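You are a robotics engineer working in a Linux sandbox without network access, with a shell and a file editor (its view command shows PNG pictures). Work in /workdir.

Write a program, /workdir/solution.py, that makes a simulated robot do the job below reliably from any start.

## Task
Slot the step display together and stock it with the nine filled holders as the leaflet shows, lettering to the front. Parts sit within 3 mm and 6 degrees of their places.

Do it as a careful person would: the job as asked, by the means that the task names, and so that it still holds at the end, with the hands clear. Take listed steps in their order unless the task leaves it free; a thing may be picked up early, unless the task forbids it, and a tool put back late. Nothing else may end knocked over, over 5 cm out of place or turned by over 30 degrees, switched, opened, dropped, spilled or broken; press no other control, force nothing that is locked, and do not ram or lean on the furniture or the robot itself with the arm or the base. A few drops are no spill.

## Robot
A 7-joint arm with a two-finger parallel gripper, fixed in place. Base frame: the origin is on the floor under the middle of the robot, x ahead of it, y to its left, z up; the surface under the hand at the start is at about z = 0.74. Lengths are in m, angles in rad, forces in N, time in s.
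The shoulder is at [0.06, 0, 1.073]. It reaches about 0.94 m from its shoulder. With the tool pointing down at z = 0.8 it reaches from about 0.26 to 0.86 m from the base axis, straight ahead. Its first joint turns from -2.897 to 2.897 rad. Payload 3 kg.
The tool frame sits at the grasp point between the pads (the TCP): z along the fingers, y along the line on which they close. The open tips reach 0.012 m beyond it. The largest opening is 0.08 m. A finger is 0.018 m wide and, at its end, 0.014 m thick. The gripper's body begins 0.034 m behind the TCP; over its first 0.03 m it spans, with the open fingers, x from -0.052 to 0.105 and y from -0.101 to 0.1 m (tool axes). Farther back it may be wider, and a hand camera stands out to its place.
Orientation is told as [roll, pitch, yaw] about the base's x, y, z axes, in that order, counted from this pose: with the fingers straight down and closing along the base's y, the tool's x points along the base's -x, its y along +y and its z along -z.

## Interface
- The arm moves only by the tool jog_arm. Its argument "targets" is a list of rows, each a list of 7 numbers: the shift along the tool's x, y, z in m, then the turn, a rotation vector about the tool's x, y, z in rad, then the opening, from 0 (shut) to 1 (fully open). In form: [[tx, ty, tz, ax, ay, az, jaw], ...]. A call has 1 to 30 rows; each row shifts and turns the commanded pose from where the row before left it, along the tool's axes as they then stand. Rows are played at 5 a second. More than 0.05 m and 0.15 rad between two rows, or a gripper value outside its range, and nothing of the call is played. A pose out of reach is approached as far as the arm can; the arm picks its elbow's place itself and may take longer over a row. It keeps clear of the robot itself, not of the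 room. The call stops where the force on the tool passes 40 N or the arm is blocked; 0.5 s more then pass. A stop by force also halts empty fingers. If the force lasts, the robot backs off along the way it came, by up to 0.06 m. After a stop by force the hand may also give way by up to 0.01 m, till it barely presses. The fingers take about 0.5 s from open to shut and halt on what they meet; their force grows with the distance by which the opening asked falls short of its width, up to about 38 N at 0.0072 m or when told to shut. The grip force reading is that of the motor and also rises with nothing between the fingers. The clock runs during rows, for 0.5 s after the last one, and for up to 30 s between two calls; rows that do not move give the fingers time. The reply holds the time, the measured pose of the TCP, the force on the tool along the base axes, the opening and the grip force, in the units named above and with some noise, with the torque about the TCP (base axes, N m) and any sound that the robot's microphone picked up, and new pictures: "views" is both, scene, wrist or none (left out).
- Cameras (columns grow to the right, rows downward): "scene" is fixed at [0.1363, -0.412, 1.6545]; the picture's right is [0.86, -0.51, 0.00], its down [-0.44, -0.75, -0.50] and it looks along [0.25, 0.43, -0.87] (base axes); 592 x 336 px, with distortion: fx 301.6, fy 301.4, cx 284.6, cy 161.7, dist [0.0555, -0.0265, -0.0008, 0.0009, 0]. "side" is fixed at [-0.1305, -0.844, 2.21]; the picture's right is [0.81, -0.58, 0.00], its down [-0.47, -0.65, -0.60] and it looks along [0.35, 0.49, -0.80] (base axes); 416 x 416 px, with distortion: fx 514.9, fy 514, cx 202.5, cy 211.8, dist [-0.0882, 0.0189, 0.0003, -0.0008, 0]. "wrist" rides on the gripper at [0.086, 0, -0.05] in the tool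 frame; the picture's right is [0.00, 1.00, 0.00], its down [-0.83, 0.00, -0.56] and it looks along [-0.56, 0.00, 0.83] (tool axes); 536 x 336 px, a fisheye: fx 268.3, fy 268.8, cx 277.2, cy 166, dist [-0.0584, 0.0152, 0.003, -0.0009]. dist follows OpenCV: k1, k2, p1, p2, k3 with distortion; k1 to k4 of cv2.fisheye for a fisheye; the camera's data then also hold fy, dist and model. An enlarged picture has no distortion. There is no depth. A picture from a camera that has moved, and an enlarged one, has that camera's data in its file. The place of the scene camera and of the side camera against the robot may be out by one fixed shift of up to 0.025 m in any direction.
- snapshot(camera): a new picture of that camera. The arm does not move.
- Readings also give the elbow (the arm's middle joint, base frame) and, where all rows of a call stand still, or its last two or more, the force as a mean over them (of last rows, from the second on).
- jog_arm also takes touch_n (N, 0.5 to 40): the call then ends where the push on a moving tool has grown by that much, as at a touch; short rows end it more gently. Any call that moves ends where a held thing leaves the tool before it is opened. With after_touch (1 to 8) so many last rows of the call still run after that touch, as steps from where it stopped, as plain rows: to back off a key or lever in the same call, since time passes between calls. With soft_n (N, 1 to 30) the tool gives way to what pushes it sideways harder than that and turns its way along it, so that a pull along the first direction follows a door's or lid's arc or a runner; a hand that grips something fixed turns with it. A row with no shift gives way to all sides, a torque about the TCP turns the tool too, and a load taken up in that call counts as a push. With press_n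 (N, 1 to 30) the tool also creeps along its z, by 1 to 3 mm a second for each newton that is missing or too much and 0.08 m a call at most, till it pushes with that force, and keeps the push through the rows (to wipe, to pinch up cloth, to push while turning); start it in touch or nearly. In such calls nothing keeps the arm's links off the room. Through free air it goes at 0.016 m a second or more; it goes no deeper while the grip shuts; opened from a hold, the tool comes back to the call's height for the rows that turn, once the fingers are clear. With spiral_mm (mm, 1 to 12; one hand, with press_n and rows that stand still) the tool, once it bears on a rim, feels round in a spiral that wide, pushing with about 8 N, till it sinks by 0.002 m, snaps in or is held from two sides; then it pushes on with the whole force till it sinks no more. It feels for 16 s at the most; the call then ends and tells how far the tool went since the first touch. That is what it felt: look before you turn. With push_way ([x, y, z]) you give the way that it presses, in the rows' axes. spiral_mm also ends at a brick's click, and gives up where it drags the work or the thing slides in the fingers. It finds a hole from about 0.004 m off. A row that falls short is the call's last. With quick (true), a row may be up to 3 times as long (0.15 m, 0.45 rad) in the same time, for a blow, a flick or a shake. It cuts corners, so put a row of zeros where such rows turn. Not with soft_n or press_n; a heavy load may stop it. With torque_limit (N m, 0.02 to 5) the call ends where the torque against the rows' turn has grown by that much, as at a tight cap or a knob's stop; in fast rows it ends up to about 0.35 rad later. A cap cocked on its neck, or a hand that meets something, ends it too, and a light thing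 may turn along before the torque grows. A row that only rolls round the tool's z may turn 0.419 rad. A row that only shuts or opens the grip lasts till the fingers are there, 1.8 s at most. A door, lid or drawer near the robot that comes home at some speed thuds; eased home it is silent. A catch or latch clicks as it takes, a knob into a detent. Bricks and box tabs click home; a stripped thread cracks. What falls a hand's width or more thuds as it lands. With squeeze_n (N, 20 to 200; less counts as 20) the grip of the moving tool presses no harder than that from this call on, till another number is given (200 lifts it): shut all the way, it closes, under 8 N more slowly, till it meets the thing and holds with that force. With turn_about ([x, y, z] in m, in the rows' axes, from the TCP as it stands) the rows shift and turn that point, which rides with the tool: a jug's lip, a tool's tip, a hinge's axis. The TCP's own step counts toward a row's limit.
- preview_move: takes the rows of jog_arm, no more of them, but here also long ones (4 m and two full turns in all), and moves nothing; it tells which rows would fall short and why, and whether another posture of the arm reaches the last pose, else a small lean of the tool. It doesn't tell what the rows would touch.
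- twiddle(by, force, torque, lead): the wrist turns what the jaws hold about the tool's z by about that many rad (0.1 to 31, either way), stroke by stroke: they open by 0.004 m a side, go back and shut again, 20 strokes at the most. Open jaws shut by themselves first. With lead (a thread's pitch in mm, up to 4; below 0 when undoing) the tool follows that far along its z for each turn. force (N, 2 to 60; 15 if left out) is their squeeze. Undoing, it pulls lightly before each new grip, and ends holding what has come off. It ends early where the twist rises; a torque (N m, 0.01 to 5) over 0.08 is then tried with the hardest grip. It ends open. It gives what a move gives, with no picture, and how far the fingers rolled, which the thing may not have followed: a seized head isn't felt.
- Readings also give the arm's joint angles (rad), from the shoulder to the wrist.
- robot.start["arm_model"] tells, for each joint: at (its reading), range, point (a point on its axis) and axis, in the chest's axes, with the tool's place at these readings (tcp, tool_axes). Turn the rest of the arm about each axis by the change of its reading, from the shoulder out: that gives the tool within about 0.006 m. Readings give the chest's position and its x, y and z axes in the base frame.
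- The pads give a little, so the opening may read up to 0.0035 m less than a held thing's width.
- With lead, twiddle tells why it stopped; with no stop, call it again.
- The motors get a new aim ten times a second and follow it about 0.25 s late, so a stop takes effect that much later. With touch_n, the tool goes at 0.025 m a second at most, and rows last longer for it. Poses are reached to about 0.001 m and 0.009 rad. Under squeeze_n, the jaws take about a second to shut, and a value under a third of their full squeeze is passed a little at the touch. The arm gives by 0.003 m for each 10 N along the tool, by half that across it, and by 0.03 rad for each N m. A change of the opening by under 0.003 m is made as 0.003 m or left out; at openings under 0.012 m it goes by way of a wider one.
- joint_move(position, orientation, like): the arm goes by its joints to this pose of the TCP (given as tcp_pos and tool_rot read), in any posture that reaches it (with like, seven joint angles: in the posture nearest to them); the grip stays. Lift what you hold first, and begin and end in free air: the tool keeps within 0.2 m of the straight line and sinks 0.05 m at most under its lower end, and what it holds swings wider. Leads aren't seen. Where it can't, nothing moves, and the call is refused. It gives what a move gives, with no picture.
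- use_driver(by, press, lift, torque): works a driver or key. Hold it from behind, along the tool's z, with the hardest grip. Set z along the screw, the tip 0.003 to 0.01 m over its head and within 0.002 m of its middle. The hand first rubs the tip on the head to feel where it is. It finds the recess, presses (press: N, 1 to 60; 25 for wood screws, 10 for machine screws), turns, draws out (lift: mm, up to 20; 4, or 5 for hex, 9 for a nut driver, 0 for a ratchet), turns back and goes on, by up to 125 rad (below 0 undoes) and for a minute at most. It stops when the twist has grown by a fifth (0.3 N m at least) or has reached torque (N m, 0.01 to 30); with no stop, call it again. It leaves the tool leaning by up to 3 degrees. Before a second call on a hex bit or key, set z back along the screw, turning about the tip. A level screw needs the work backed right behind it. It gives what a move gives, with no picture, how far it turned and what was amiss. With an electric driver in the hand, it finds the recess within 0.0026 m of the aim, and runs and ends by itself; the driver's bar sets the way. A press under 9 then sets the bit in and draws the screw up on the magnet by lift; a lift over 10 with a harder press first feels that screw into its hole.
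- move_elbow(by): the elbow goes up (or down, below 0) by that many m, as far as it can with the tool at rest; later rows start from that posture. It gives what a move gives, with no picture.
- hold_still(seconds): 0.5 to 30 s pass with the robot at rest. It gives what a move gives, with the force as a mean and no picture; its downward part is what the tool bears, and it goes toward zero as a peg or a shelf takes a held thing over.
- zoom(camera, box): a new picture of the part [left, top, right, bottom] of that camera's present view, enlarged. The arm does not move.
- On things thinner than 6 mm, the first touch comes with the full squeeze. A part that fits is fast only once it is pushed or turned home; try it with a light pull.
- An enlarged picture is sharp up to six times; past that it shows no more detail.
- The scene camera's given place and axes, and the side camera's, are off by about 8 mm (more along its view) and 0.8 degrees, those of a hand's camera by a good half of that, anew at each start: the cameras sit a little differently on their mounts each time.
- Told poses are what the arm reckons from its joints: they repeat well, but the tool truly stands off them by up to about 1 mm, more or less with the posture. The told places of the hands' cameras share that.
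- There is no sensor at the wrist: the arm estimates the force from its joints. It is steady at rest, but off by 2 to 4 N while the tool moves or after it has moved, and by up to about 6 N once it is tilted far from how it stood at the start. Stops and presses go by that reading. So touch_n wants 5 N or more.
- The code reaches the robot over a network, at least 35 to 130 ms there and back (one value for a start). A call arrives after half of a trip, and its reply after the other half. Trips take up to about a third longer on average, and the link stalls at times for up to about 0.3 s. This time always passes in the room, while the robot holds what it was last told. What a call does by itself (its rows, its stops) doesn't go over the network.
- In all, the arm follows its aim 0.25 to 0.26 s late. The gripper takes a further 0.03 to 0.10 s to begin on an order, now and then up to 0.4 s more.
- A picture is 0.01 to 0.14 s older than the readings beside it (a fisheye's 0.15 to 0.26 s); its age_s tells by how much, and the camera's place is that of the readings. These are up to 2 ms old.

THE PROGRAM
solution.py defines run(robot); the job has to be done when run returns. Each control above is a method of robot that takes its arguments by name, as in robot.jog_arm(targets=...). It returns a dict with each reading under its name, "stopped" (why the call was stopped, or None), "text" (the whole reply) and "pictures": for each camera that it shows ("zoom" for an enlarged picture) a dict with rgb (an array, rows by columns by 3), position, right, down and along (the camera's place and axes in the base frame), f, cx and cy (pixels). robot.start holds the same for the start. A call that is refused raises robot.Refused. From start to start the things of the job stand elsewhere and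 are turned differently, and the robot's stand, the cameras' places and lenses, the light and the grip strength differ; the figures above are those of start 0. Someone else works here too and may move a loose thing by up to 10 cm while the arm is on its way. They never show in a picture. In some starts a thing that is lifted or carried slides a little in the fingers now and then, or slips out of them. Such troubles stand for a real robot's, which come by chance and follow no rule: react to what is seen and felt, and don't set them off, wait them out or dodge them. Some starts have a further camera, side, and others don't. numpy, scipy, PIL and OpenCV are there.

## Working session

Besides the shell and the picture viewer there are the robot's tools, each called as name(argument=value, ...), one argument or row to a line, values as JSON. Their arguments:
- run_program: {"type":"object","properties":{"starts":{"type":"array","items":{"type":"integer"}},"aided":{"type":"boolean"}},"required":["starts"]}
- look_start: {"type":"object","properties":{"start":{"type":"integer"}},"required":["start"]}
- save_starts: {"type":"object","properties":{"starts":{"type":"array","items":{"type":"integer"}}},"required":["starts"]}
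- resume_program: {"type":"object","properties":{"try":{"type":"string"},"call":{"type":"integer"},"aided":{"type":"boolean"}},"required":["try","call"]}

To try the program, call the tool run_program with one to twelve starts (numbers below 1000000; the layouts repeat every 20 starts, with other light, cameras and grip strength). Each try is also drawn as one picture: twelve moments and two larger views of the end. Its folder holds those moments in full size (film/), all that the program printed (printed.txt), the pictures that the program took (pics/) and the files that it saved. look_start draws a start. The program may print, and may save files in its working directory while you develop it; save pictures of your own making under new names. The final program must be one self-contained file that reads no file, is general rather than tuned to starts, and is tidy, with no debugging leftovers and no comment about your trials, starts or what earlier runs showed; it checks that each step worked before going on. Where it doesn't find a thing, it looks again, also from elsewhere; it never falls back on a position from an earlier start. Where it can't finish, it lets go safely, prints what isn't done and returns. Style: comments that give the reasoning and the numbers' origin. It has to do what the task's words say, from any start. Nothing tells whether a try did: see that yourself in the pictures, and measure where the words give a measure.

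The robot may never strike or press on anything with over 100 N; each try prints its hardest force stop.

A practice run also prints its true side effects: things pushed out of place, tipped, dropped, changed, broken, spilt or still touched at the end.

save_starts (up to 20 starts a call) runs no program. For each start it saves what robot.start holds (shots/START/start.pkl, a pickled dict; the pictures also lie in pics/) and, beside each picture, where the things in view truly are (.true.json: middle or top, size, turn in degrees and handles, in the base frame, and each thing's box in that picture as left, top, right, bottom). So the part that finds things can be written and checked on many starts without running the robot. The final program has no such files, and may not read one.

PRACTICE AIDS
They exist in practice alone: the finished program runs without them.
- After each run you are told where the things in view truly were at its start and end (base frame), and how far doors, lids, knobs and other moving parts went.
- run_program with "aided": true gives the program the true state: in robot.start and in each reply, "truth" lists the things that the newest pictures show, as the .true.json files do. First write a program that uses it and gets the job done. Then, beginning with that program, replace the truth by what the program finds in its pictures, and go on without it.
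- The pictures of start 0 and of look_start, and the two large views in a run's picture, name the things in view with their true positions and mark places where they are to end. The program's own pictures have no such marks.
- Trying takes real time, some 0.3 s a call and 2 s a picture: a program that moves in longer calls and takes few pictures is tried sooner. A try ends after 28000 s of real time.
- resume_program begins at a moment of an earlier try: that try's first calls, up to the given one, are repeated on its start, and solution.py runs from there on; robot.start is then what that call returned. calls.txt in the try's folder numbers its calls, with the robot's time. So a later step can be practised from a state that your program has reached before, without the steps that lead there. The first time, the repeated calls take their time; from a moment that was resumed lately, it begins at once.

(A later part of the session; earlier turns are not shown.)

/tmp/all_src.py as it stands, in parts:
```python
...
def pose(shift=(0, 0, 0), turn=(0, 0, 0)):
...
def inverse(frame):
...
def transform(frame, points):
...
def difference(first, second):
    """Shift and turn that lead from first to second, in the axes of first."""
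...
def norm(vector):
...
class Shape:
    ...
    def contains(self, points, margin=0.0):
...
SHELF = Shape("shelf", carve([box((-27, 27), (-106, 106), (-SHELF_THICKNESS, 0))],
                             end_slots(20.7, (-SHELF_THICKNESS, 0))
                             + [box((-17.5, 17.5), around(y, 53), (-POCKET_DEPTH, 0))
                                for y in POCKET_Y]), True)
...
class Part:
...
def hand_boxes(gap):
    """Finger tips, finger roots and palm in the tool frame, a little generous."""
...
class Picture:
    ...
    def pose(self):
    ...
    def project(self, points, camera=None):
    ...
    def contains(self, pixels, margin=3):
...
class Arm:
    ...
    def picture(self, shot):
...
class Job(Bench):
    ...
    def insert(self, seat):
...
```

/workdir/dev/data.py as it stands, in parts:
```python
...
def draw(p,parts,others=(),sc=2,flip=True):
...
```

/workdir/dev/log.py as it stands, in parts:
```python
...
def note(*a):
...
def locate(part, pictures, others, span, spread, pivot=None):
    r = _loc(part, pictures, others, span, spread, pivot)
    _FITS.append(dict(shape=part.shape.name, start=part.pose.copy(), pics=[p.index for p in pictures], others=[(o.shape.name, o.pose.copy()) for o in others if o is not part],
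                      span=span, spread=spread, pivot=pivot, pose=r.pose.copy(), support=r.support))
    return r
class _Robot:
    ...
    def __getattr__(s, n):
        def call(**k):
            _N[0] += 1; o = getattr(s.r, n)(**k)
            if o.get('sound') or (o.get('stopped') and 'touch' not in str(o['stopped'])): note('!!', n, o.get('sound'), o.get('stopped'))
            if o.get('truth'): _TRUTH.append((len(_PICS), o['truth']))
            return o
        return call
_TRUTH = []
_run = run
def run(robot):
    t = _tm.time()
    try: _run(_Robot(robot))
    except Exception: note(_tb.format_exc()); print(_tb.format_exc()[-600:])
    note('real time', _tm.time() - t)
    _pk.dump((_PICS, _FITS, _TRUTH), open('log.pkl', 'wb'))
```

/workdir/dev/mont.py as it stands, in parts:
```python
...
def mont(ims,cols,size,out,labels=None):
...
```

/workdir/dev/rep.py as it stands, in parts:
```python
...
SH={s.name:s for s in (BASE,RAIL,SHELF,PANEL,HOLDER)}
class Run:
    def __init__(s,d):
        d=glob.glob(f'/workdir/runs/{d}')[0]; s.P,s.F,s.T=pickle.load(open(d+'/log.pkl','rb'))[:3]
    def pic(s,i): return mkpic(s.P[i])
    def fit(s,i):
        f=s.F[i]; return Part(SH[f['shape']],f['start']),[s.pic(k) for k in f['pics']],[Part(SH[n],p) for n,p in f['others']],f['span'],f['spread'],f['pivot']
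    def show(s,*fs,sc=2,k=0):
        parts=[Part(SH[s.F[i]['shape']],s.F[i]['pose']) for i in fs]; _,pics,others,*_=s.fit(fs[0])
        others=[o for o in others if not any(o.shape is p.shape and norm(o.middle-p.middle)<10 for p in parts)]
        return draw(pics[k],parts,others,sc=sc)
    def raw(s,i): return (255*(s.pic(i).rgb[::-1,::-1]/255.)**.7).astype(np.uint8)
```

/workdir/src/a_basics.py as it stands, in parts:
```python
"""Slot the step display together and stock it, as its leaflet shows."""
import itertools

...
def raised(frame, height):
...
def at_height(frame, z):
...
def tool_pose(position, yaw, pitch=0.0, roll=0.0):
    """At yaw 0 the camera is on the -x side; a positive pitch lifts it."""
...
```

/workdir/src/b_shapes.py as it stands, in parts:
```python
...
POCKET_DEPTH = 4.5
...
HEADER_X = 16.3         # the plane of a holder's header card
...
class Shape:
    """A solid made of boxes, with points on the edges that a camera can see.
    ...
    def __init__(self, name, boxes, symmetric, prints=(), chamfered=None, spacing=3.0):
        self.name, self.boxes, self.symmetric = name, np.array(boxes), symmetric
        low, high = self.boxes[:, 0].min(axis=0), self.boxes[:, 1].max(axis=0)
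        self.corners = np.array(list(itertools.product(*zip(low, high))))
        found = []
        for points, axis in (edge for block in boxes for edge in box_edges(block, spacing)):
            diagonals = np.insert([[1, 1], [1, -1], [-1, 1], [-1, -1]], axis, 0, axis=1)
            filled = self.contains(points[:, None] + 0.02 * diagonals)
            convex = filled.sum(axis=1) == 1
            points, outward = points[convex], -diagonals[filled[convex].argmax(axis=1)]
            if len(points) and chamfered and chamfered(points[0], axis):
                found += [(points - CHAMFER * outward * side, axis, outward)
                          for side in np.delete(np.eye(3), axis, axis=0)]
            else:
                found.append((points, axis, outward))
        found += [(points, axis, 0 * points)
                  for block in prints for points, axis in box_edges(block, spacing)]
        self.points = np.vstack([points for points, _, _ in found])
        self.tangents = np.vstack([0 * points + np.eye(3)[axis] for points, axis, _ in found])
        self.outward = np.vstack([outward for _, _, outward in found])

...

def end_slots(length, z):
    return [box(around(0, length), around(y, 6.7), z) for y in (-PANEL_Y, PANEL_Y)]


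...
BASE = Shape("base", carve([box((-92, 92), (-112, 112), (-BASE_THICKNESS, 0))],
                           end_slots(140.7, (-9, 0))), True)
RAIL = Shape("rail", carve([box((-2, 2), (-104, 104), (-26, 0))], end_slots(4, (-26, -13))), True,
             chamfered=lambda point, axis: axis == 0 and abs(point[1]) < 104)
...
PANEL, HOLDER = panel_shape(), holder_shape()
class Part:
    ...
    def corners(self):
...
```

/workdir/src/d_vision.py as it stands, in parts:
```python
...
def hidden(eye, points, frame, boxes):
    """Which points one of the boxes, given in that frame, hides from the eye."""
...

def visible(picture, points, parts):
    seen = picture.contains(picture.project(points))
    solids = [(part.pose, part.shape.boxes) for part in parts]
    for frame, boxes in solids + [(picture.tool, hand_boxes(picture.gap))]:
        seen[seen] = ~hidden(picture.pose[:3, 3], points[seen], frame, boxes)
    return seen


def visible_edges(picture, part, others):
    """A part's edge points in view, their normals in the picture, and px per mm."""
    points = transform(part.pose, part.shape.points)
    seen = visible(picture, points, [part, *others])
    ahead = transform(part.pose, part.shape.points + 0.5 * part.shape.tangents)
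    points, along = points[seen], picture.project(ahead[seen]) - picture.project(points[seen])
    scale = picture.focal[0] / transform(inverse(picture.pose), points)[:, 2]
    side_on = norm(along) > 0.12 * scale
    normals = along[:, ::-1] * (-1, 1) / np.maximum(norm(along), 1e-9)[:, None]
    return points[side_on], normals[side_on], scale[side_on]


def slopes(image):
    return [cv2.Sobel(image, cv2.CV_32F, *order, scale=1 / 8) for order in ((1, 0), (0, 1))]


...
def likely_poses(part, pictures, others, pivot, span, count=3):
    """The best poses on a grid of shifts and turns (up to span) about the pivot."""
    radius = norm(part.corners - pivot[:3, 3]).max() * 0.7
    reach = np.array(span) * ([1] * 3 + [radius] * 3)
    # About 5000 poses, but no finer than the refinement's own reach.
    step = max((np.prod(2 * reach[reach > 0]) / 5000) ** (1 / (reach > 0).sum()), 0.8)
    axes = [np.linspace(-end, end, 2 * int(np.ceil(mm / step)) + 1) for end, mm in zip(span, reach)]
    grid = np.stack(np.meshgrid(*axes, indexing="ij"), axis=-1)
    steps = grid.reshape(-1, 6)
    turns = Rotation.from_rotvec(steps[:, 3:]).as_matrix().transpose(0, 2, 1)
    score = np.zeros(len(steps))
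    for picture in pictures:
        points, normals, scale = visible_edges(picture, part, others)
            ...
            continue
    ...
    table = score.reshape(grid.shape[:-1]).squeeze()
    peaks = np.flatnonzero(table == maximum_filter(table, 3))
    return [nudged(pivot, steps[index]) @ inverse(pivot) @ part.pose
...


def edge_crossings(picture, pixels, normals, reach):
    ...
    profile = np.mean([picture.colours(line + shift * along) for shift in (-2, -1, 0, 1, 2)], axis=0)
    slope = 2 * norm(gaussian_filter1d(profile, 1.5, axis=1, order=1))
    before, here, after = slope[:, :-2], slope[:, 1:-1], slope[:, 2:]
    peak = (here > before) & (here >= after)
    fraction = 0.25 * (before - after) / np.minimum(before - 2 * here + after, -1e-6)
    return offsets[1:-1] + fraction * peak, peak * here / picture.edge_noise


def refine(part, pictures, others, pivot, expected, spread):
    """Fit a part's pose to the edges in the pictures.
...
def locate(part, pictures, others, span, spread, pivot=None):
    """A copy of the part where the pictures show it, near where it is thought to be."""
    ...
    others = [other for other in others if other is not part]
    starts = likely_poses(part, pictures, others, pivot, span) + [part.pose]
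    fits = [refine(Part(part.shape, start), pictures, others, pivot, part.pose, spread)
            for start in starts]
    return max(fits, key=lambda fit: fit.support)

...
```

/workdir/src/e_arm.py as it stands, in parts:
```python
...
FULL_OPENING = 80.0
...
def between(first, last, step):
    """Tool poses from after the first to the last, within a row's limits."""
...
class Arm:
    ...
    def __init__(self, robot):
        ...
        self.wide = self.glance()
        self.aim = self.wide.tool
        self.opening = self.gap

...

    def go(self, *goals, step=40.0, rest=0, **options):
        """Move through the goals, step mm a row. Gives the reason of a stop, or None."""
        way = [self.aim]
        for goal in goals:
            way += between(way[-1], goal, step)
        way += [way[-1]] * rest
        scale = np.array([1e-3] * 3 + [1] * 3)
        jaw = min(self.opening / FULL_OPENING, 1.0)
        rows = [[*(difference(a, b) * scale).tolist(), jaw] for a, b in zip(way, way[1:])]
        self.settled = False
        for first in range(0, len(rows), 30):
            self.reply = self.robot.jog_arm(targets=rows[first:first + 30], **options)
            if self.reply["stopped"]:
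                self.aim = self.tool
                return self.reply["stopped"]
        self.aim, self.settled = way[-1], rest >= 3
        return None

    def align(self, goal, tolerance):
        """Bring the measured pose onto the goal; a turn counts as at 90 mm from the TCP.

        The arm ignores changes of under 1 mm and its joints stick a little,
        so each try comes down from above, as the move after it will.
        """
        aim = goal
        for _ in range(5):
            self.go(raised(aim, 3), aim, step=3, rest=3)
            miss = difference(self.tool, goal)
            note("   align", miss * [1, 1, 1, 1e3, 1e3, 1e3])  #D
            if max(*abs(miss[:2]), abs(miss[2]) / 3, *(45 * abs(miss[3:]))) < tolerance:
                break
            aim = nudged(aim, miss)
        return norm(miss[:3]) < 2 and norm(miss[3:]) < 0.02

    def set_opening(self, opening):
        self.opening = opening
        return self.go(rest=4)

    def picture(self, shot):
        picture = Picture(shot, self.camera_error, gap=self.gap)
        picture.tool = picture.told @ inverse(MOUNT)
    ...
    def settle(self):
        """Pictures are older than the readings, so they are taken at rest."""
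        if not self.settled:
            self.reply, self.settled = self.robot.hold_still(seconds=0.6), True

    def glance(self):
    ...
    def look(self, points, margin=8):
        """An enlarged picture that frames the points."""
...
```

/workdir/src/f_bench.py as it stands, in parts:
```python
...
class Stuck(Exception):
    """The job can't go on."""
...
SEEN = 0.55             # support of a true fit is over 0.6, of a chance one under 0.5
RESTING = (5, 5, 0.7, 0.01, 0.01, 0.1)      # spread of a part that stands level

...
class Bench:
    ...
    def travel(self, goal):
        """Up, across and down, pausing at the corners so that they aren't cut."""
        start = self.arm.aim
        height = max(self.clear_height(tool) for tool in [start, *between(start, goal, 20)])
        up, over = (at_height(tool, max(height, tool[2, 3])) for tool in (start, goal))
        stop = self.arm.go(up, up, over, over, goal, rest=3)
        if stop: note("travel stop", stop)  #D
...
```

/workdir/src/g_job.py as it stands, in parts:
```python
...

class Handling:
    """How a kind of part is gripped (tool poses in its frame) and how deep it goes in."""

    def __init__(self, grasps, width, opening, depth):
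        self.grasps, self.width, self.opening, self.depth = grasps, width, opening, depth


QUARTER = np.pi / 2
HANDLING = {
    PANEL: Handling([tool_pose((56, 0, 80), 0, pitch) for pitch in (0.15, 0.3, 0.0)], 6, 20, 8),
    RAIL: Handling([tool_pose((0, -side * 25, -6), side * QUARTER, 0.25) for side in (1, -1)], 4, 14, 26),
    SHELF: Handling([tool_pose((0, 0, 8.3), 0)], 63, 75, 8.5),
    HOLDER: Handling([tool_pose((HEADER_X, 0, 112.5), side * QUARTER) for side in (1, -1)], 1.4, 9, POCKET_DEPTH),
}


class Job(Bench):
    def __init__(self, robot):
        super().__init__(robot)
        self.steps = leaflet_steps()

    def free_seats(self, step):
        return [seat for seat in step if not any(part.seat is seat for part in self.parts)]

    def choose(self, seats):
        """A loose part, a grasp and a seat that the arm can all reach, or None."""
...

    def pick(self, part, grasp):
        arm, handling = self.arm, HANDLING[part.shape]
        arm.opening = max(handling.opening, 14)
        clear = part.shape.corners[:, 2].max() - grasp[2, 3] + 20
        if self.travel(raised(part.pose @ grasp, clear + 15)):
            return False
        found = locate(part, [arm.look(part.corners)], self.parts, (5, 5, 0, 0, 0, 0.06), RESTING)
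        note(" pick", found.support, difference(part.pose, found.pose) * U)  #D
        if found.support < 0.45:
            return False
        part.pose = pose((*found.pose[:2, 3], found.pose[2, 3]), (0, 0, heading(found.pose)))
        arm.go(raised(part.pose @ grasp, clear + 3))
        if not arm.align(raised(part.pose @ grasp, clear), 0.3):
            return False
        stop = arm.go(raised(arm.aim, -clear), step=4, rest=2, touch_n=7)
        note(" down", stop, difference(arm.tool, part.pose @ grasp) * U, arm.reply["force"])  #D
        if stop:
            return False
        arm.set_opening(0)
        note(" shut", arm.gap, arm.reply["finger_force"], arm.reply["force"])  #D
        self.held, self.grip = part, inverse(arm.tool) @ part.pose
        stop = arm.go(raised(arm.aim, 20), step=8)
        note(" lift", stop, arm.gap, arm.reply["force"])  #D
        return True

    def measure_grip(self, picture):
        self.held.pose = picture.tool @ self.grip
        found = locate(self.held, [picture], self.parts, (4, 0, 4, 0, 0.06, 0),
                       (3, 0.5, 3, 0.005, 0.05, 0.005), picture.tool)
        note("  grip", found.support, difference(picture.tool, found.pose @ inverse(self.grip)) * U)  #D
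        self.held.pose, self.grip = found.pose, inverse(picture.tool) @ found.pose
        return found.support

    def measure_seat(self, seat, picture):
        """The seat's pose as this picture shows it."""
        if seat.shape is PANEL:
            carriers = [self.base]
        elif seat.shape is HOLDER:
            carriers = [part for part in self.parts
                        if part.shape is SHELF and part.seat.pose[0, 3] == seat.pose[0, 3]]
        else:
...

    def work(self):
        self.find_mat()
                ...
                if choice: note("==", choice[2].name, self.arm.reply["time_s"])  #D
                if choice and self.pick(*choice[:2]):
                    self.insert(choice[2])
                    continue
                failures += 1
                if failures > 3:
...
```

```bash
cd /workdir && python3 - <<'E'
s=open('src/d_vision.py').read()
a=s.index('def visible(picture'); b=s.index('def slopes')
s=s[:a]+'''def visible(picture, points, part, others):
    """Which points of a part show. What hides them is taken a little larger."""
    seen = picture.contains(picture.project(points))
    solids = [(other.pose, other.shape.boxes + [[-0.6], [0.6]]) for other in others if other is not part]
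    for frame, boxes in [(part.pose, part.shape.boxes), (picture.tool, hand_boxes(picture.gap)), *solids]:
        seen[seen] = ~hidden(picture.pose[:3, 3], points[seen], frame, boxes)
    return seen


def visible_edges(picture, part, others):
    """A part's edge points in view, their normals in the picture, and px per mm."""
    points = transform(part.pose, part.shape.points)
    # An edge seen only along a grazed face blurs into the one before it.
    to_eye = transform(inverse(part.pose), picture.pose[:3, 3]) - part.shape.points
    grazed = (to_eye * part.shape.outward).max(axis=1) < 0.09 * norm(to_eye)
    seen = visible(picture, points, part, others) & ~(grazed & part.shape.outward.any(axis=1))
    ahead = transform(part.pose, part.shape.points + 0.5 * part.shape.tangents)
    points, along = points[seen], picture.project(ahead[seen]) - picture.project(points[seen])
    scale = picture.focal[0] / transform(inverse(picture.pose), points)[:, 2]
    side_on = norm(along) > 0.12 * scale
    normals = along[:, ::-1] * (-1, 1) / np.maximum(norm(along), 1e-9)[:, None]
    return points[side_on], normals[side_on], scale[side_on]


'''+s[b:]
s=s.replace("visible(picture, points, [part, *others])","visible(picture, points, part, others)")
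s=s.replace('''    slope = 2 * norm(gaussian_filter1d(profile, 1.5, axis=1, order=1))
''','''    # In gamma-coded levels, blur makes bright things look wider than they are.
    slope = 2 * norm(gaussian_filter1d(profile ** 1.5, 1.5, axis=1, order=1))
    gain = 1.5 * np.sqrt(gaussian_filter1d(profile.mean(axis=2), 1.5, axis=1)[:, 1:-1] + 1)
''').replace("peak * here / picture.edge_noise","peak * here / gain / picture.edge_noise")
s=s.replace("peaks = np.flatnonzero(table == maximum_filter(table, 3))","peaks = np.flatnonzero((table == maximum_filter(table, 3)) & (table > 0))")
s=s.replace('''    starts = likely_poses(part, pictures, others, pivot, span) + [part.pose]
    fits = [refine(Part(part.shape, start), pictures, others, pivot, part.pose, spread)
            for start in starts]
    return max(fits, key=lambda fit: fit.support)''','''    fits = [refine(Part(part.shape, start), pictures, others, pivot, part.pose, spread)
            for start in [part.pose, *likely_poses(part, pictures, others, pivot, span)]]
    return max(fits, key=lambda fit: fit.support + 0.03 * (fit is fits[0]))''')
open('src/d_vision.py','w').write(s)
E
cat > /tmp/t3.py <<'E'
import sys,time; sys.path.insert(0,'/workdir/dev')
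from rep import *
r=Run('009*')
for i in (54,55,56,59,60,63,65,66,69,70,73,74,75,85,86,87,92,93,94,99,106,113,120,121,122,126,128,134,139,140):
    t=time.time(); a=r.fit(i); f=locate(*a); print(i,a[0].shape.name,round(f.support,2),round(r.F[i]['support'],2),difference(a[0].pose,f.pose)*U,round(time.time()-t,2))
a=r.fit(113); p=a[0]; f=refine(Part(SHELF,p.pose),a[1],a[2],p.pose,p.pose,a[4]); print(f.support,difference(p.pose,f.pose)*U)
mont([draw(a[1][0],[f],a[2]),r.raw(37)],2,1000,'/workdir/pics/a.png')
E
python3 /tmp/t3.py
```

```text
54 side panel 0.7 0.74 [-0.45  0.02  0.08 -2.72  3.45 -1.99] 0.18
55 side panel 0.72 0.78 [ 0.08 -0.38 -0.06  0.7  -5.69 -2.27] 0.18
56 base 0.88 0.87 [-0.77 -0.19 -0.03 -0.61  0.08  8.27] 0.07
59 side panel 0.75 0.78 [-0.58 -0.1   0.69 -1.14  5.67 -1.49] 0.16
60 base 0.88 0.85 [-0.29  0.18 -0.01 -0.33 -0.04 -0.99] 0.06
63 side panel 0.66 0.68 [ 0.   -0.08  0.2   3.98  1.74  1.89] 0.09
65 side panel 0.64 0.75 [ 0.57 -0.08  0.11  0.44 -8.53 -0.06] 0.17
66 base 0.86 0.8 [-0.26  0.11 -0.01 -0.18  0.07 -0.79] 0.07
69 side panel 0.62 0.71 [ 0.43 -0.14 -0.02  0.39 -7.46  1.98] 0.17
70 base 0.86 0.88 [-0.62 -0.03  0.39  0.59  0.03 -0.25] 0.07
73 side panel 0.7 0.72 [-0.03  0.29  0.14 10.76  4.9   1.81] 0.14
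74 rail 0.85 0.7 [-0.21  0.21 -0.22  2.9  -0.23 -2.02] 0.11
75 rail 0.81 0.8 [ 0.14 -0.5  -1.86 13.17  0.07 -1.27] 0.08
85 rail 0.73 0.7 [ 0.54  0.11  2.2  18.14  1.76 -1.16] 0.1
86 rail 0.9 0.88 [ 0.19  0.42 -0.09  1.36 -0.09 -2.73] 0.11
87 rail 0.84 0.82 [-0.09 -0.36 -1.28  1.83 -0.14 -3.3 ] 0.08
92 rail 0.8 0.73 [ 0.01 -0.07  0.12 11.48  0.08 -0.61] 0.1
93 rail 0.91 0.92 [-0.02  0.1  -0.03  0.83 -0.03 -2.73] 0.11
94 rail 0.83 0.86 [  0.19  -0.33  -2.16 -14.61   0.03  -4.02] 0.09
99 rail 0.79 0.64 [-0.42 -0.05 -0.65  0.33 -0.95  1.74] 0.11
106 shelf 0.81 0.81 [-0.16 -0.47 -0.15  0.18  1.52  3.1 ] 0.17
113 shelf 0.68 0.7 [0.01 0.24 0.02 0.43 3.88 2.27] 0.18
120 shelf 0.8 0.79 [ 0.26 -0.09 -0.16 -0.07  2.38  0.61] 0.17
121 holder 0.78 0.75 [ 0.32  0.69  0.51  3.7  -5.08  1.32] 0.2
122 holder 0.7 0.67 [ 0.1  -0.03  0.26  1.48 -6.43 -1.17] 0.18
126 holder 0.77 0.73 [-0.56  0.43 -0.39  4.2  -1.19  0.46] 0.15
128 holder 0.69 0.7 [ 0.39 -0.24  0.23  2.15 -6.16  1.62] 0.18
134 holder 0.7 0.65 [  1.82  -0.15   0.03   1.18 -11.05   2.5 ] 0.17
139 holder 0.74 0.72 [ 1.14  0.18  1.01  7.37 -5.47 -5.67] 0.19
140 holder 0.63 0.6 [ 0.5  -0.37  0.6   2.34 -6.89  2.51] 0.17
0.6842623702948318 [0.01 0.24 0.02 0.43 3.88 2.27]
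```

View /workdir/pics/a.png

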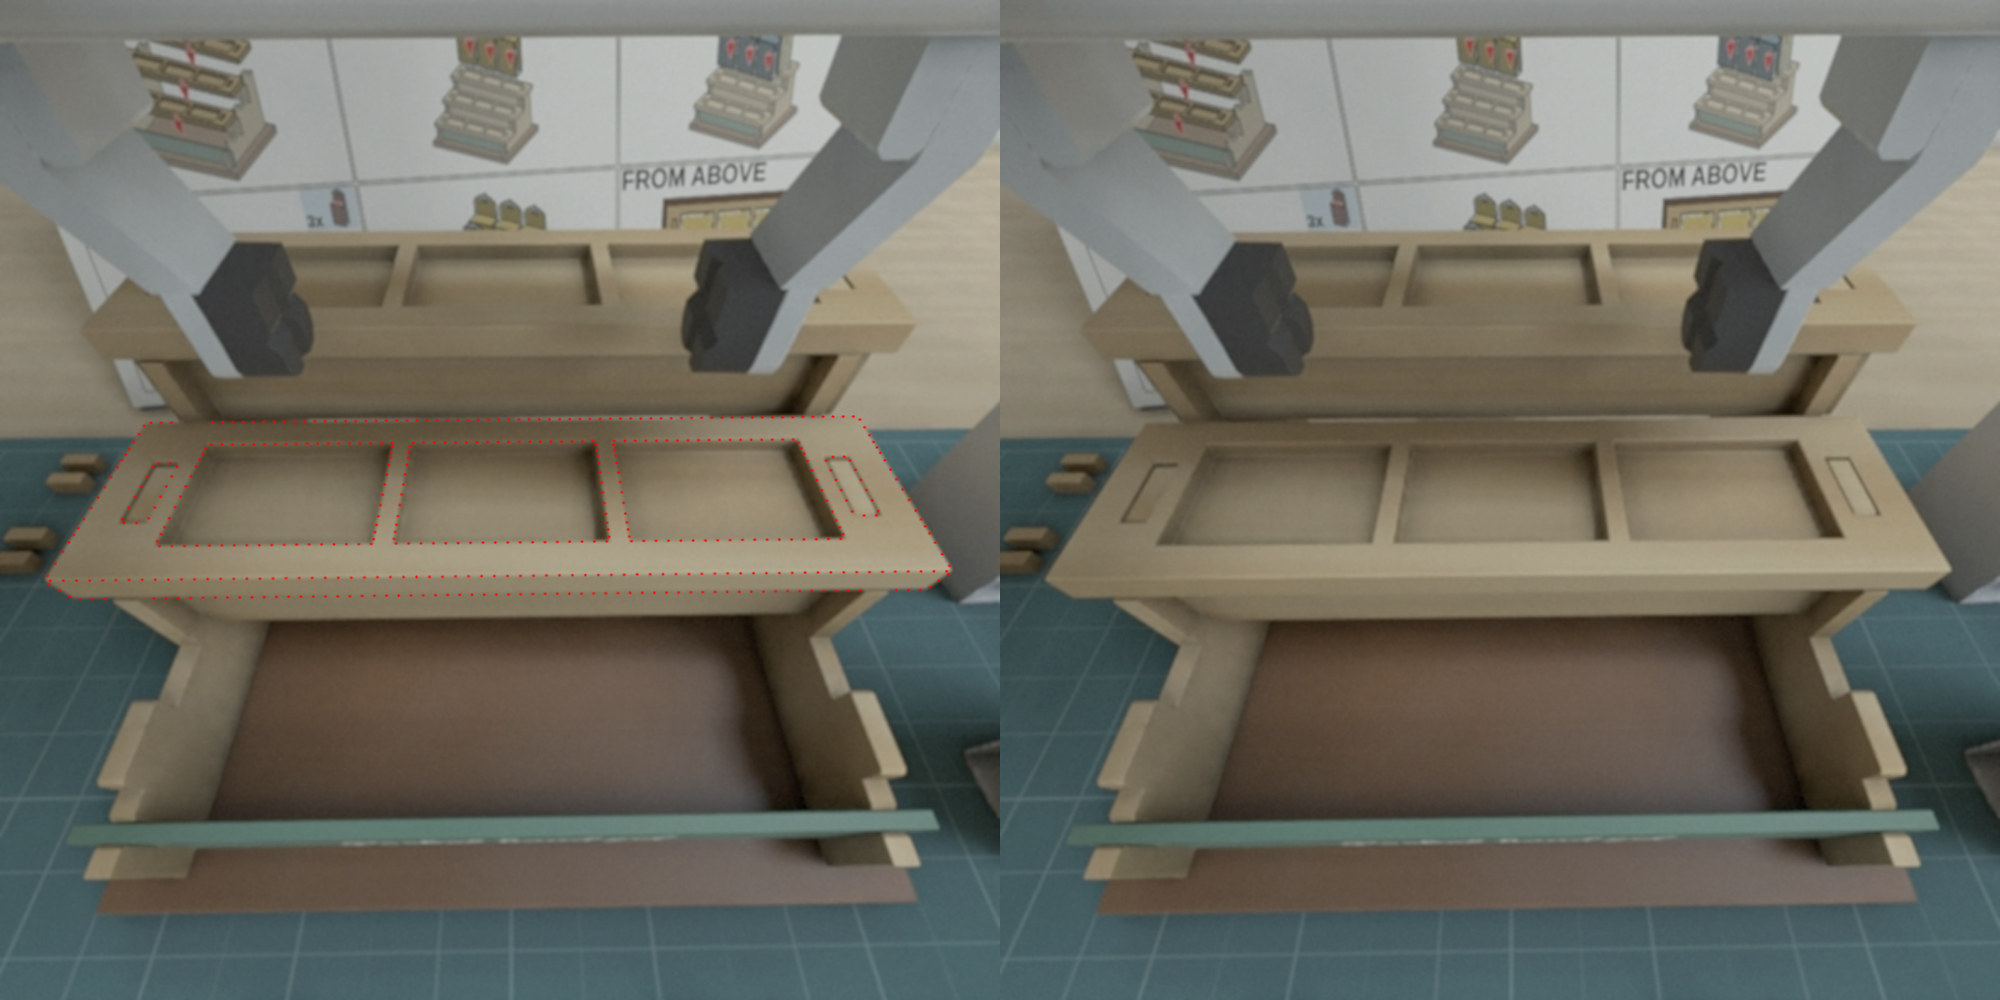

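```bash
cd /workdir && python3 - <<'E'
s=open('src/b_shapes.py').read()
s=s.replace('''            convex = filled.sum(axis=1) == 1
''','''            # An inner corner belongs to two boxes, so each gives half of its points.
            hollow = points[filled.sum(axis=1) == 3][::2]
            found.append((hollow, axis, 0 * hollow))
            convex = filled.sum(axis=1) == 1
''')
s=s.replace('''def end_slots(''','''def joined(placed):
    """One shape from several, each given with its offset."""
    whole = copy.copy(placed[0][0])
    for name, share in (("boxes", 1), ("points", 1), ("corners", 1), ("tangents", 0), ("outward", 0)):
        setattr(whole, name, np.concatenate([getattr(shape, name) + share * offset for shape, offset in placed]))
    return whole


def end_slots(''')
open('src/b_shapes.py','w').write(s)
s=open('src/a_basics.py').read()
s=s.replace('import itertools','import copy\nimport itertools')
open('src/a_basics.py','w').write(s)

s=open('src/e_arm.py').read()
a=s.index('    def go(self'); b=s.index('    def picture(self')
s=s[:a]+'''    def go(self, *goals, step=40.0, rest=0, **options):
        """Move through the goals, step mm a row. Gives the reason of a stop, or None."""
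        way = [self.tool]
        for goal in goals:
            way += between(way[-1], goal, step)
        way += [way[-1]] * rest
        scale = np.array([1e-3] * 3 + [1] * 3)
        rows = [[*(difference(a, b) * scale).tolist(), self.opening / FULL_OPENING]
                for a, b in zip(way, way[1:])]
        self.settled = False
        for first in range(0, len(rows), 30):
            self.reply = self.robot.jog_arm(targets=rows[first:first + 30], **options)
            if self.reply["stopped"]:
                break
        return self.reply["stopped"]

    def rise(self, height, **options):
        return self.go(raised(self.tool, height), **options)

    def align(self, place, tolerance, carried=np.eye(4)):
        """Bring a frame that the tool carries to a place, within a tolerance on each axis.

        The arm leaves out shifts under 1 mm and turns under 0.009 rad, but
        makes them as part of a larger move; so each correction comes down
        from above, with a twist where the tool has to turn.
        """
        for attempt in range(14):
            miss = abs(difference(self.tool @ carried, place)) / tolerance / (1 + 0.06 * attempt)
            note("   align", difference(self.tool @ carried, place) * U)  #D
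            if miss.max() < 1:
                return True
            if miss[3:].max() >= 1:
                goal, twist = place @ inverse(carried), 0.025
            else:
                goal, twist = pose(0.85 * (place - self.tool @ carried)[:3, 3]) @ self.tool, 0.0
            if self.go(raised(goal, 3) @ pose(turn=(0, 0, twist)), goal, step=10, rest=1):
                break
        return False

    def set_opening(self, opening):
        self.opening = opening
        return self.go(rest=2)

'''+s[b:]
s=s.replace("        self.aim = self.wide.tool\n","")
s=s.replace('''        if not self.settled:
            self.reply, self.settled = self.robot.hold_still(seconds=0.6), True
''','''        for _ in range(0 if self.settled else 4):
            before, self.reply = self.tool, self.robot.hold_still(seconds=0.5)
            change = difference(before, self.tool)
            if norm(change[:3]) < 0.5 and norm(change[3:]) < 0.004:
                break
            note("   unsettled", change * U)  #D
        self.settled = True
''')
open('src/e_arm.py','w').write(s)

s=open('src/f_bench.py').read()
s=s.replace("start = self.arm.aim","start = self.arm.tool").replace("over, over, goal, rest=3)","over, over, goal)")
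s=s.replace("RESTING = (5, 5, 0.7, 0.01, 0.01, 0.1) ","RESTING = (5, 5, 0.5, 0.004, 0.004, 0.1)")
open('src/f_bench.py','w').write(s)

s=open('src/g_job.py').read()
a=s.index('class Handling'); b=s.index('class Job')
s=s[:a]+'''class Handling:
    """How a kind of part is gripped (tool poses in its frame) and how deep it goes in."""

    def __init__(self, grasps, width, opening, depth, tolerance, offsets):
        self.grasps, self.width, self.opening = grasps, width, opening
        self.depth, self.tolerance, self.offsets = depth, tolerance, offsets


QUARTER = np.pi / 2
ACROSS = [(0, y) for y in (0, 0, 0.3, -0.3, 0, 0.55, -0.55, 0.2, -0.2, 0.8, -0.8, 0.4, -0.4, 1.1, -1.1)]
AROUND = [(0, 0)] * 2 + [(size * x, size * y) for size in (0.7, 1.4)
                         for x, y in ((0, 1), (0, -1), (1, 0), (-1, 0))]
HANDLING = {
    PANEL: Handling([tool_pose((56, 0, 80), 0, pitch) for pitch in (0.15, 0.3, 0.0)], 6, 20, 8,
                    (0.3, 0.13, 0.7, 0.005, 0.005, 0.0016), ACROSS),
    RAIL: Handling([tool_pose((0, -side * 25, -6), side * QUARTER, 0.25) for side in (1, -1)], 4, 14, 26,
                   (0.3, 0.3, 1.0, 0.005, 0.006, 0.0025), AROUND),
    SHELF: Handling([tool_pose((0, 0, 8.3), 0)], 63, 75, 8.5,
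                    (0.35, 0.15, 0.7, 0.005, 0.008, 0.003), ACROSS),
    HOLDER: Handling([tool_pose((HEADER_X, 0, 112.5), side * QUARTER) for side in (1, -1)], 1.4, 9, POCKET_DEPTH,
                     (0.3, 0.3, 0.8, 0.008, 0.008, 0.007), AROUND),
}


'''+s[b:]
a=s.index('    def pick(self'); b=s.index('    def work(self')
s=s[:a]+'''    def pick(self, part, grasp):
        arm, handling = self.arm, HANDLING[part.shape]
        arm.opening = max(handling.opening, 14)
        clear = part.shape.corners[:, 2].max() - grasp[2, 3] + 20
        if self.travel(raised(part.pose @ grasp, clear + 10)):
            return False
        found = locate(part, [arm.look(part.corners)], self.parts, (5, 5, 0, 0, 0, 0.06), RESTING)
        note(" pick", found.support, difference(part.pose, found.pose) * U)  #D
        if found.support < 0.5:
            return False
        part.pose = found.pose
        if not arm.align(raised(part.pose @ grasp, clear), (0.8, 0.4, 0.8, 0.01, 0.01, 0.007)):
            return False
        stop = arm.go(at_height(arm.tool, (part.pose @ grasp)[2, 3]), step=4, touch_n=7)
        note(" down", bool(stop), difference(arm.tool, part.pose @ grasp) * U, arm.reply["force"])  #D
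        if stop:
            return False
        arm.set_opening(0)
        note(" shut", arm.gap, arm.reply["finger_force"], arm.reply["force"])  #D
        self.held, self.grip = part, inverse(arm.tool) @ part.pose
        stop = arm.rise(20, step=8)
        note(" lift", stop, arm.gap, arm.reply["force"])  #D
        return not stop

    def measure_grip(self, picture):
        """Where the held part is in the fingers; the pads let it slide and turn between them."""
        self.held.pose = picture.tool @ self.grip
        found = locate(self.held, [picture], self.parts, (6, 0, 6, 0, 0.08, 0),
                       (2, 0.5, 2, 0.005, 0.03, 0.004), picture.tool)
        note("  grip", found.support, difference(picture.tool, found.pose @ inverse(self.grip)) * U, self.arm.gap)  #D
        if found.support < 0.45:
            return False
        self.held.pose, self.grip = found.pose, inverse(picture.tool) @ found.pose
        return True

    def measure_seat(self, seat, picture):
        """The seat's pose, from the parts that it is cut into as this picture shows them."""
        seats = [part.seat for part in self.parts if part.seat]
        if seat.shape is HOLDER:
            seats = [other for other in seats if other.shape is SHELF and other.pose[0, 3] == seat.pose[0, 3]]
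        else:
            seats = [other for other in seats if other.shape is PANEL and seat.shape is not PANEL]
        members = [part for part in self.parts if part.seat in seats]
        placed = [(other.shape, other.pose[:3, 3]) for other in seats]
        if seat.shape in (PANEL, RAIL):
            members.append(self.base)
            placed.append((BASE, np.zeros(3)))
        found = locate(Part(joined(placed), self.base.pose), [picture],
                       [part for part in self.parts if part not in members],
                       (2, 2, 0, 0, 0, 0), (1, 1, 0.3, 0.002, 0.002, 0.003), self.base.pose @ seat.pose)
        note("  seat", found.support, difference(self.base.pose @ seat.pose, found.pose @ seat.pose) * U)  #D
        return found.pose @ seat.pose

    def insert(self, seat):
        arm, handling = self.arm, HANDLING[seat.shape]
        depth = handling.depth
        place = self.base.pose @ seat.pose
        # A panel would hide its own slot, so it is held beside it for the picture.
        aside = pose((0, -0.15 * seat.pose[1, 3] * (seat.shape is PANEL), 0))
        for x, y in handling.offsets:
            hover = raised(place, depth + 10) @ aside @ inverse(self.grip)
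            if self.travel(hover):
                return False
            picture = arm.look(np.vstack([transform(frame, seat.shape.corners)
                                          for frame in (place, arm.tool @ self.grip)]), margin=40)
            if not self.measure_grip(picture):
                return False
            place = self.measure_seat(seat, picture)
            aligned = arm.align(place @ pose((x, y, depth + 2.5)), handling.tolerance, self.grip)
            stop = arm.rise(place[2, 3] - 0.7 - (arm.tool @ self.grip)[2, 3], step=1.5, touch_n=7)
            short = (arm.tool @ self.grip)[2, 3] - place[2, 3]
            note(" insert", (x, y), aligned, bool(stop), difference(place, arm.tool @ self.grip) * U, arm.reply["force"], arm.reply["wrist_torque"])  #D
            if short < 2.5:
                if not self.measure_grip(arm.look(transform(place, seat.shape.corners))):
                    return False
                lift = transform(inverse(place), self.held.corners)[:, 2] - seat.shape.corners[:, 2]
                note("  lift", lift.min(), lift.max())  #D
                if lift.max() < 0.45 * min(depth, 13) + 0.5:
                    break
            arm.rise(depth + 6 - short, step=6)
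        else:
            raise Stuck(f"the {seat.name} doesn't go in")
        part, self.held = self.held, None
        part.pose, part.seat = self.base.pose @ seat.pose, seat
        arm.set_opening(handling.opening)
        arm.rise(45, step=15)
        found = locate(part, [arm.look(part.corners)], self.parts, (3, 3, 3, 0, 0, 0), (2, 2, 2, 0.02, 0.02, 0.02))
        note(" placed", found.support, difference(place, found.pose) * U)  #D
        return True

'''+s[b:]
s=s.replace('''                if choice and self.pick(*choice[:2]):
                    self.insert(choice[2])
                    continue
''','''                if choice and self.pick(*choice[:2]) and self.insert(choice[2]):
                    continue
                note("FAILED")  #D
                self.arm.glance()  #D
                if self.held:
                    self.held = None
                    self.arm.set_opening(self.arm.gap + 10)
''')
open('src/g_job.py','w').write(s)
s=open('dev/log.py').read()
s=s.replace("'touch' not in str(o['stopped'])","'as much as was asked' not in str(o['stopped'])")
s=s.replace("_N[0] += 1; o = getattr(s.r, n)(**k)","_N[0] += 1; t = _tm.time(); o = getattr(s.r, n)(**k); _T[n] = _T.get(n, 0) + _tm.time() - t\n            extra = set(o) - set(s.start) - _KEYS\n            if extra: note('!! keys', {e: o[e] for e in extra}, o['text'][:900]); _KEYS.update(e for e in extra if 'sound' not in e and 'hear' not in e)")
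s=s.replace("_TRUTH = []\n","_TRUTH = []; _T = {}; _KEYS = set()\n").replace("note('real time', _tm.time() - t)","note('real time', _tm.time() - t, _T)")
s=s.replace("shape=part.shape.name,","shape=part.shape.name, custom=None if part.shape in (BASE, RAIL, SHELF, PANEL, HOLDER) else dict(part.shape.__dict__),")
open('dev/log.py','w').write(s)
s=open('dev/rep.py').read()
s=s.replace("class Run:","def shp(f):\n    if not f.get('custom'): return SH[f['shape']]\n    s=Shape.__new__(Shape); s.__dict__.update(f['custom']); return s\nclass Run:").replace("SH[f['shape']],f['start']","shp(f),f['start']").replace("SH[s.F[i]['shape']]","shp(s.F[i])")
open('dev/rep.py','w').write(s)
E
python3 /tmp/t3.py | cut -c1-22 | paste - - - - - -; dev/mk.sh dev/log.py
```

```text
54 side panel 0.7 0.74	55 side panel 0.71 0.7	56 base 0.88 0.87 [-0.	59 side panel 0.74 0.7	60 base 0.88 0.85 [-0.	63 side panel 0.65 0.6
65 side panel 0.64 0.7	66 base 0.86 0.8 [-0.2	69 side panel 0.62 0.7	70 base 0.86 0.88 [-0.	73 side panel 0.7 0.72	74 rail 0.85 0.7 [-0.2
75 rail 0.81 0.8 [ 0.1	85 rail 0.73 0.7 [ 0.5	86 rail 0.9 0.88 [ 0.1	87 rail 0.84 0.82 [-0.	92 rail 0.8 0.73 [ 0.0	93 rail 0.91 0.92 [-0.
94 rail 0.83 0.86 [  0	99 rail 0.79 0.64 [-0.	106 shelf 0.77 0.81 [-	113 shelf 0.65 0.7 [0.	120 shelf 0.75 0.79 [ 	121 holder 0.78 0.75 [
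122 holder 0.69 0.67 [	126 holder 0.76 0.73 [	128 holder 0.69 0.7 [ 	134 holder 0.7 0.65 [ 	139 holder 0.75 0.72 [	140 holder 0.63 0.6 [ 
0.6470004484793038 [0.					
```

run_program(
  starts=[1,3,6,8],
  aided=true,
)

```text
start 1: the program ran to its end; ended at 235 s after 138 calls; force stops 0; side effects: none; picture: runs/013_start1/film.png
truly, at the start (base frame, m): stepped side panel middle [0.234, 0.794, 0.797], turned -135.0 degrees; stepped side panel middle [0.266, 0.826, 0.797], turned -135.0 degrees; name board middle [0.253, 0.443, 0.759], turned -45.0 degrees; pocket shelf middle [0.069, 0.638, 0.758], turned -45.0 degrees; filled gift holder middle [0.534, 0.353, 0.804], turned -47.0 degrees; filled gift holder middle [0.405, 0.354, 0.804], turned 123.0 degrees; filled gift holder middle [0.663, 0.366, 0.804], turned -33.0 degrees; notched rail middle [0.279, 0.468, 0.759], turned -45.0 degrees; pocket shelf middle [0.126, 0.694, 0.758], turned -45.0 degrees; filled gift holder middle [0.497, 0.235, 0.804], turned -108.0 degrees; filled gift holder middle [0.54, 0.476, 0.804], turned -165.0 degrees; filled gift holder middle [0.474, 0.297, 0.804], turned 35.0 degrees; notched rail middle [0.304, 0.494, 0.759], turned -45.0 degrees; pocket shelf middle [0.182, 0.751, 0.758], turned -45.0 degrees; filled gift holder middle [0.592, 0.295, 0.804], turned -55.0 degrees; filled gift holder middle [0.605, 0.424, 0.804], turned -48.0 degrees
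truly, at the end (base frame, m): stepped side panel middle [0.234, 0.794, 0.797], turned -135.0 degrees; stepped side panel middle [0.462, 0.519, 0.801], turned -45.0 degrees; name board middle [0.253, 0.443, 0.759], turned -45.0 degrees; pocket shelf middle [0.069, 0.638, 0.758], turned -45.0 degrees; filled gift holder middle [0.534, 0.353, 0.804], turned -47.0 degrees; filled gift holder middle [0.405, 0.354, 0.804], turned 123.0 degrees; filled gift holder middle [0.663, 0.366, 0.804], turned -33.0 degrees; notched rail middle [0.279, 0.468, 0.759], turned -45.0 degrees; pocket shelf middle [0.126, 0.694, 0.758], turned -45.0 degrees; filled gift holder middle [0.497, 0.235, 0.804], turned -108.0 degrees; filled gift holder middle [0.54, 0.476, 0.804], turned -165.0 degrees; filled gift holder middle [0.474, 0.297, 0.804], turned 35.0 degrees; notched rail middle [0.304, 0.494, 0.759], turned -45.0 degrees; pocket shelf middle [0.182, 0.751, 0.758], turned -45.0 degrees; filled gift holder middle [0.592, 0.295, 0.804], turned -55.0 degrees; filled gift holder middle [0.605, 0.424, 0.804], turned -48.0 degrees
Stopped: no part for the left side panel can be taken

start 3: the program ran to its end; ended at 518 s after 356 calls; force stops 2, the hardest at 43 N; side effects: none; picture: runs/013_start3/film.png
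truly, at the start (base frame, m): stepped side panel middle [0.627, 0.296, 0.797], turned -180.0 degrees; stepped side panel middle [0.672, 0.296, 0.797], turned -180.0 degrees; name board middle [0.392, 0.034, 0.759], turned -90.0 degrees; pocket shelf middle [0.4, 0.302, 0.758], turned -90.0 degrees; filled gift holder middle [0.527, -0.228, 0.804], turned -92.0 degrees; filled gift holder middle [0.427, -0.146, 0.804], turned -85.0 degrees; filled gift holder middle [0.627, -0.31, 0.804], turned -78.0 degrees; notched rail middle [0.428, 0.034, 0.759], turned -90.0 degrees; pocket shelf middle [0.48, 0.302, 0.758], turned -90.0 degrees; filled gift holder middle [0.444, -0.311, 0.804], turned 140.0 degrees; filled gift holder middle [0.62, -0.14, 0.804], turned 78.0 degrees; filled gift holder middle [0.442, -0.211, 0.804], turned -91.0 degrees; notched rail middle [0.464, 0.034, 0.759], turned -90.0 degrees; pocket shelf middle [0.56, 0.302, 0.758], turned -90.0 degrees; filled gift holder middle [0.527, -0.31, 0.804], turned -100.0 degrees; filled gift holder middle [0.627, -0.228, 0.804], turned -93.0 degrees
truly, at the end (base frame, m): stepped side panel middle [0.597, 0.127, 0.801], turned -90.0 degrees; stepped side panel middle [0.597, -0.059, 0.801], turned -90.0 degrees; name board middle [0.522, 0.034, 0.775], turned -90.0 degrees; pocket shelf middle [0.595, 0.006, 0.833], turned -90.0 degrees; filled gift holder middle [0.527, -0.228, 0.804], turned -92.0 degrees; filled gift holder middle [0.427, -0.146, 0.804], turned -85.0 degrees; filled gift holder middle [0.627, -0.31, 0.804], turned -78.0 degrees; notched rail middle [0.634, 0.034, 0.831], turned -90.0 degrees; pocket shelf middle [0.595, 0.034, 0.825], turned -89.0 degrees; filled gift holder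 middle [0.444, -0.311, 0.804], turned 140.0 degrees; filled gift holder middle [0.62, -0.14, 0.804], turned 78.0 degrees; filled gift holder middle [0.442, -0.211, 0.804], turned -91.0 degrees; notched rail middle [0.578, 0.034, 0.803], turned -90.0 degrees; pocket shelf middle [0.653, 0.034, 0.848], turned -90.0 degrees; filled gift holder middle [0.527, -0.31, 0.804], turned -100.0 degrees; filled gift holder middle [0.627, -0.228, 0.804], turned -93.0 degrees
Stopped: no part for the middle shelf can be taken

start 6: the program ran to its end; ended at 1 s after 3 calls; force stops 0; side effects: none; picture: runs/013_start6/film.png
truly, at the start (base frame, m): stepped side panel middle [0.163, 0.653, 0.797], turned -135.0 degrees; stepped side panel middle [0.195, 0.684, 0.797], turned -135.0 degrees; name board middle [0.182, 0.301, 0.759], turned -45.0 degrees; pocket shelf middle [-0.001, 0.496, 0.758], turned -45.0 degrees; filled gift holder middle [0.463, 0.212, 0.804], turned -47.0 degrees; filled gift holder middle [0.315, 0.198, 0.804], turned 137.0 degrees; filled gift holder middle [0.592, 0.224, 0.804], turned -33.0 degrees; notched rail middle [0.208, 0.327, 0.759], turned -45.0 degrees; pocket shelf middle [0.055, 0.553, 0.758], turned -45.0 degrees; filled gift holder middle [0.433, 0.093, 0.804], turned -134.0 degrees; filled gift holder middle [0.476, 0.34, 0.804], turned -44.0 degrees; filled gift holder middle [0.378, 0.126, 0.804], turned -172.0 degrees; notched rail middle [0.233, 0.352, 0.759], turned -45.0 degrees; pocket shelf middle [0.112, 0.61, 0.758], turned -45.0 degrees; filled gift holder middle [0.521, 0.154, 0.804], turned -55.0 degrees; filled gift holder middle [0.534, 0.282, 0.804], turned -48.0 degrees
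truly, at the end (base frame, m): stepped side panel middle [0.163, 0.653, 0.797], turned -135.0 degrees; stepped side panel middle [0.195, 0.684, 0.797], turned -135.0 degrees; name board middle [0.182, 0.301, 0.759], turned -45.0 degrees; pocket shelf middle [-0.001, 0.496, 0.758], turned -45.0 degrees; filled gift holder middle [0.463, 0.212, 0.804], turned -47.0 degrees; filled gift holder middle [0.315, 0.198, 0.804], turned 137.0 degrees; filled gift holder middle [0.592, 0.224, 0.804], turned -33.0 degrees; notched rail middle [0.208, 0.327, 0.759], turned -45.0 degrees; pocket shelf middle [0.055, 0.553, 0.758], turned -45.0 degrees; filled gift holder middle [0.433, 0.093, 0.804], turned -134.0 degrees; filled gift holder middle [0.476, 0.34, 0.804], turned -44.0 degrees; filled gift holder middle [0.378, 0.126, 0.804], turned -172.0 degrees; notched rail middle [0.233, 0.352, 0.759], turned -45.0 degrees; pocket shelf middle [0.112, 0.61, 0.758], turned -45.0 degrees; filled gift holder middle [0.521, 0.154, 0.804], turned -55.0 degrees; filled gift holder middle [0.534, 0.282, 0.804], turned -48.0 degrees
   self.reply = self.robot.jog_arm(targets=rows[first:first + 30], **options)
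                 ~~~~~~~~~~~~~~~~~~^^^^^^^^^^^^^^^^^^^^^^^^^^^^^^^^^^^^^^^^^^^
  File "solution.py", line 1123, in call
    _N[0] += 1; t = _tm.time(); o = getattr(s.r, n)(**k); _T[n] = _T.get(n, 0) + _tm.time() - t
                                    ~~~~~~~~~~~~~~~^^^^^
           ~~~~~~~~~~~~^^
Refused: 1.0012500000000002 is not a number from 0 to 1

start 8: the program ran to its end; ended at 1 s after 3 calls; force stops 0; side effects: none; picture: runs/013_start8/film.png
truly, at the start (base frame, m): stepped side panel middle [0.269, 0.688, 0.797], turned -135.0 degrees; stepped side panel middle [0.301, 0.72, 0.797], turned -135.0 degrees; name board middle [0.289, 0.337, 0.759], turned -45.0 degrees; pocket shelf middle [0.105, 0.532, 0.758], turned -45.0 degrees; filled gift holder middle [0.569, 0.247, 0.804], turned -47.0 degrees; filled gift holder middle [0.455, 0.245, 0.804], turned 24.0 degrees; filled gift holder middle [0.698, 0.26, 0.804], turned -33.0 degrees; notched rail middle [0.314, 0.362, 0.759], turned -45.0 degrees; pocket shelf middle [0.161, 0.588, 0.758], turned -45.0 degrees; filled gift holder middle [0.557, 0.118, 0.804], turned -51.0 degrees; filled gift holder middle [0.582, 0.376, 0.804], turned -44.0 degrees; filled gift holder middle [0.499, 0.176, 0.804], turned -37.0 degrees; notched rail middle [0.339, 0.387, 0.759], turned -45.0 degrees; pocket shelf middle [0.218, 0.645, 0.758], turned -45.0 degrees; filled gift holder middle [0.638, 0.205, 0.804], turned -140.0 degrees; filled gift holder middle [0.64, 0.318, 0.804], turned -48.0 degrees
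truly, at the end (base frame, m): stepped side panel middle [0.269, 0.688, 0.797], turned -135.0 degrees; stepped side panel middle [0.301, 0.72, 0.797], turned -135.0 degrees; name board middle [0.289, 0.337, 0.759], turned -45.0 degrees; pocket shelf middle [0.105, 0.532, 0.758], turned -45.0 degrees; filled gift holder middle [0.569, 0.247, 0.804], turned -47.0 degrees; filled gift holder middle [0.455, 0.245, 0.804], turned 24.0 degrees; filled gift holder middle [0.698, 0.26, 0.804], turned -33.0 degrees; notched rail middle [0.314, 0.362, 0.759], turned -45.0 degrees; pocket shelf middle [0.161, 0.588, 0.758], turned -45.0 degrees; filled gift holder middle [0.557, 0.118, 0.804], turned -51.0 degrees; filled gift holder middle [0.582, 0.376, 0.804], turned -44.0 degrees; filled gift holder middle [0.499, 0.176, 0.804], turned -37.0 degrees; notched rail middle [0.339, 0.387, 0.759], turned -45.0 degrees; pocket shelf middle [0.218, 0.645, 0.758], turned -45.0 degrees; filled gift holder middle [0.638, 0.205, 0.804], turned -140.0 degrees; filled gift holder middle [0.64, 0.318, 0.804], turned -48.0 degrees
   self.reply = self.robot.jog_arm(targets=rows[first:first + 30], **options)
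                 ~~~~~~~~~~~~~~~~~~^^^^^^^^^^^^^^^^^^^^^^^^^^^^^^^^^^^^^^^^^^^
  File "solution.py", line 1123, in call
    _N[0] += 1; t = _tm.time(); o = getattr(s.r, n)(**k); _T[n] = _T.get(n, 0) + _tm.time() - t
                                    ~~~~~~~~~~~~~~~^^^^^
           ~~~~~~~~~~~~^^
Refused: 1.0012500000000002 is not a number from 0 to 1
```

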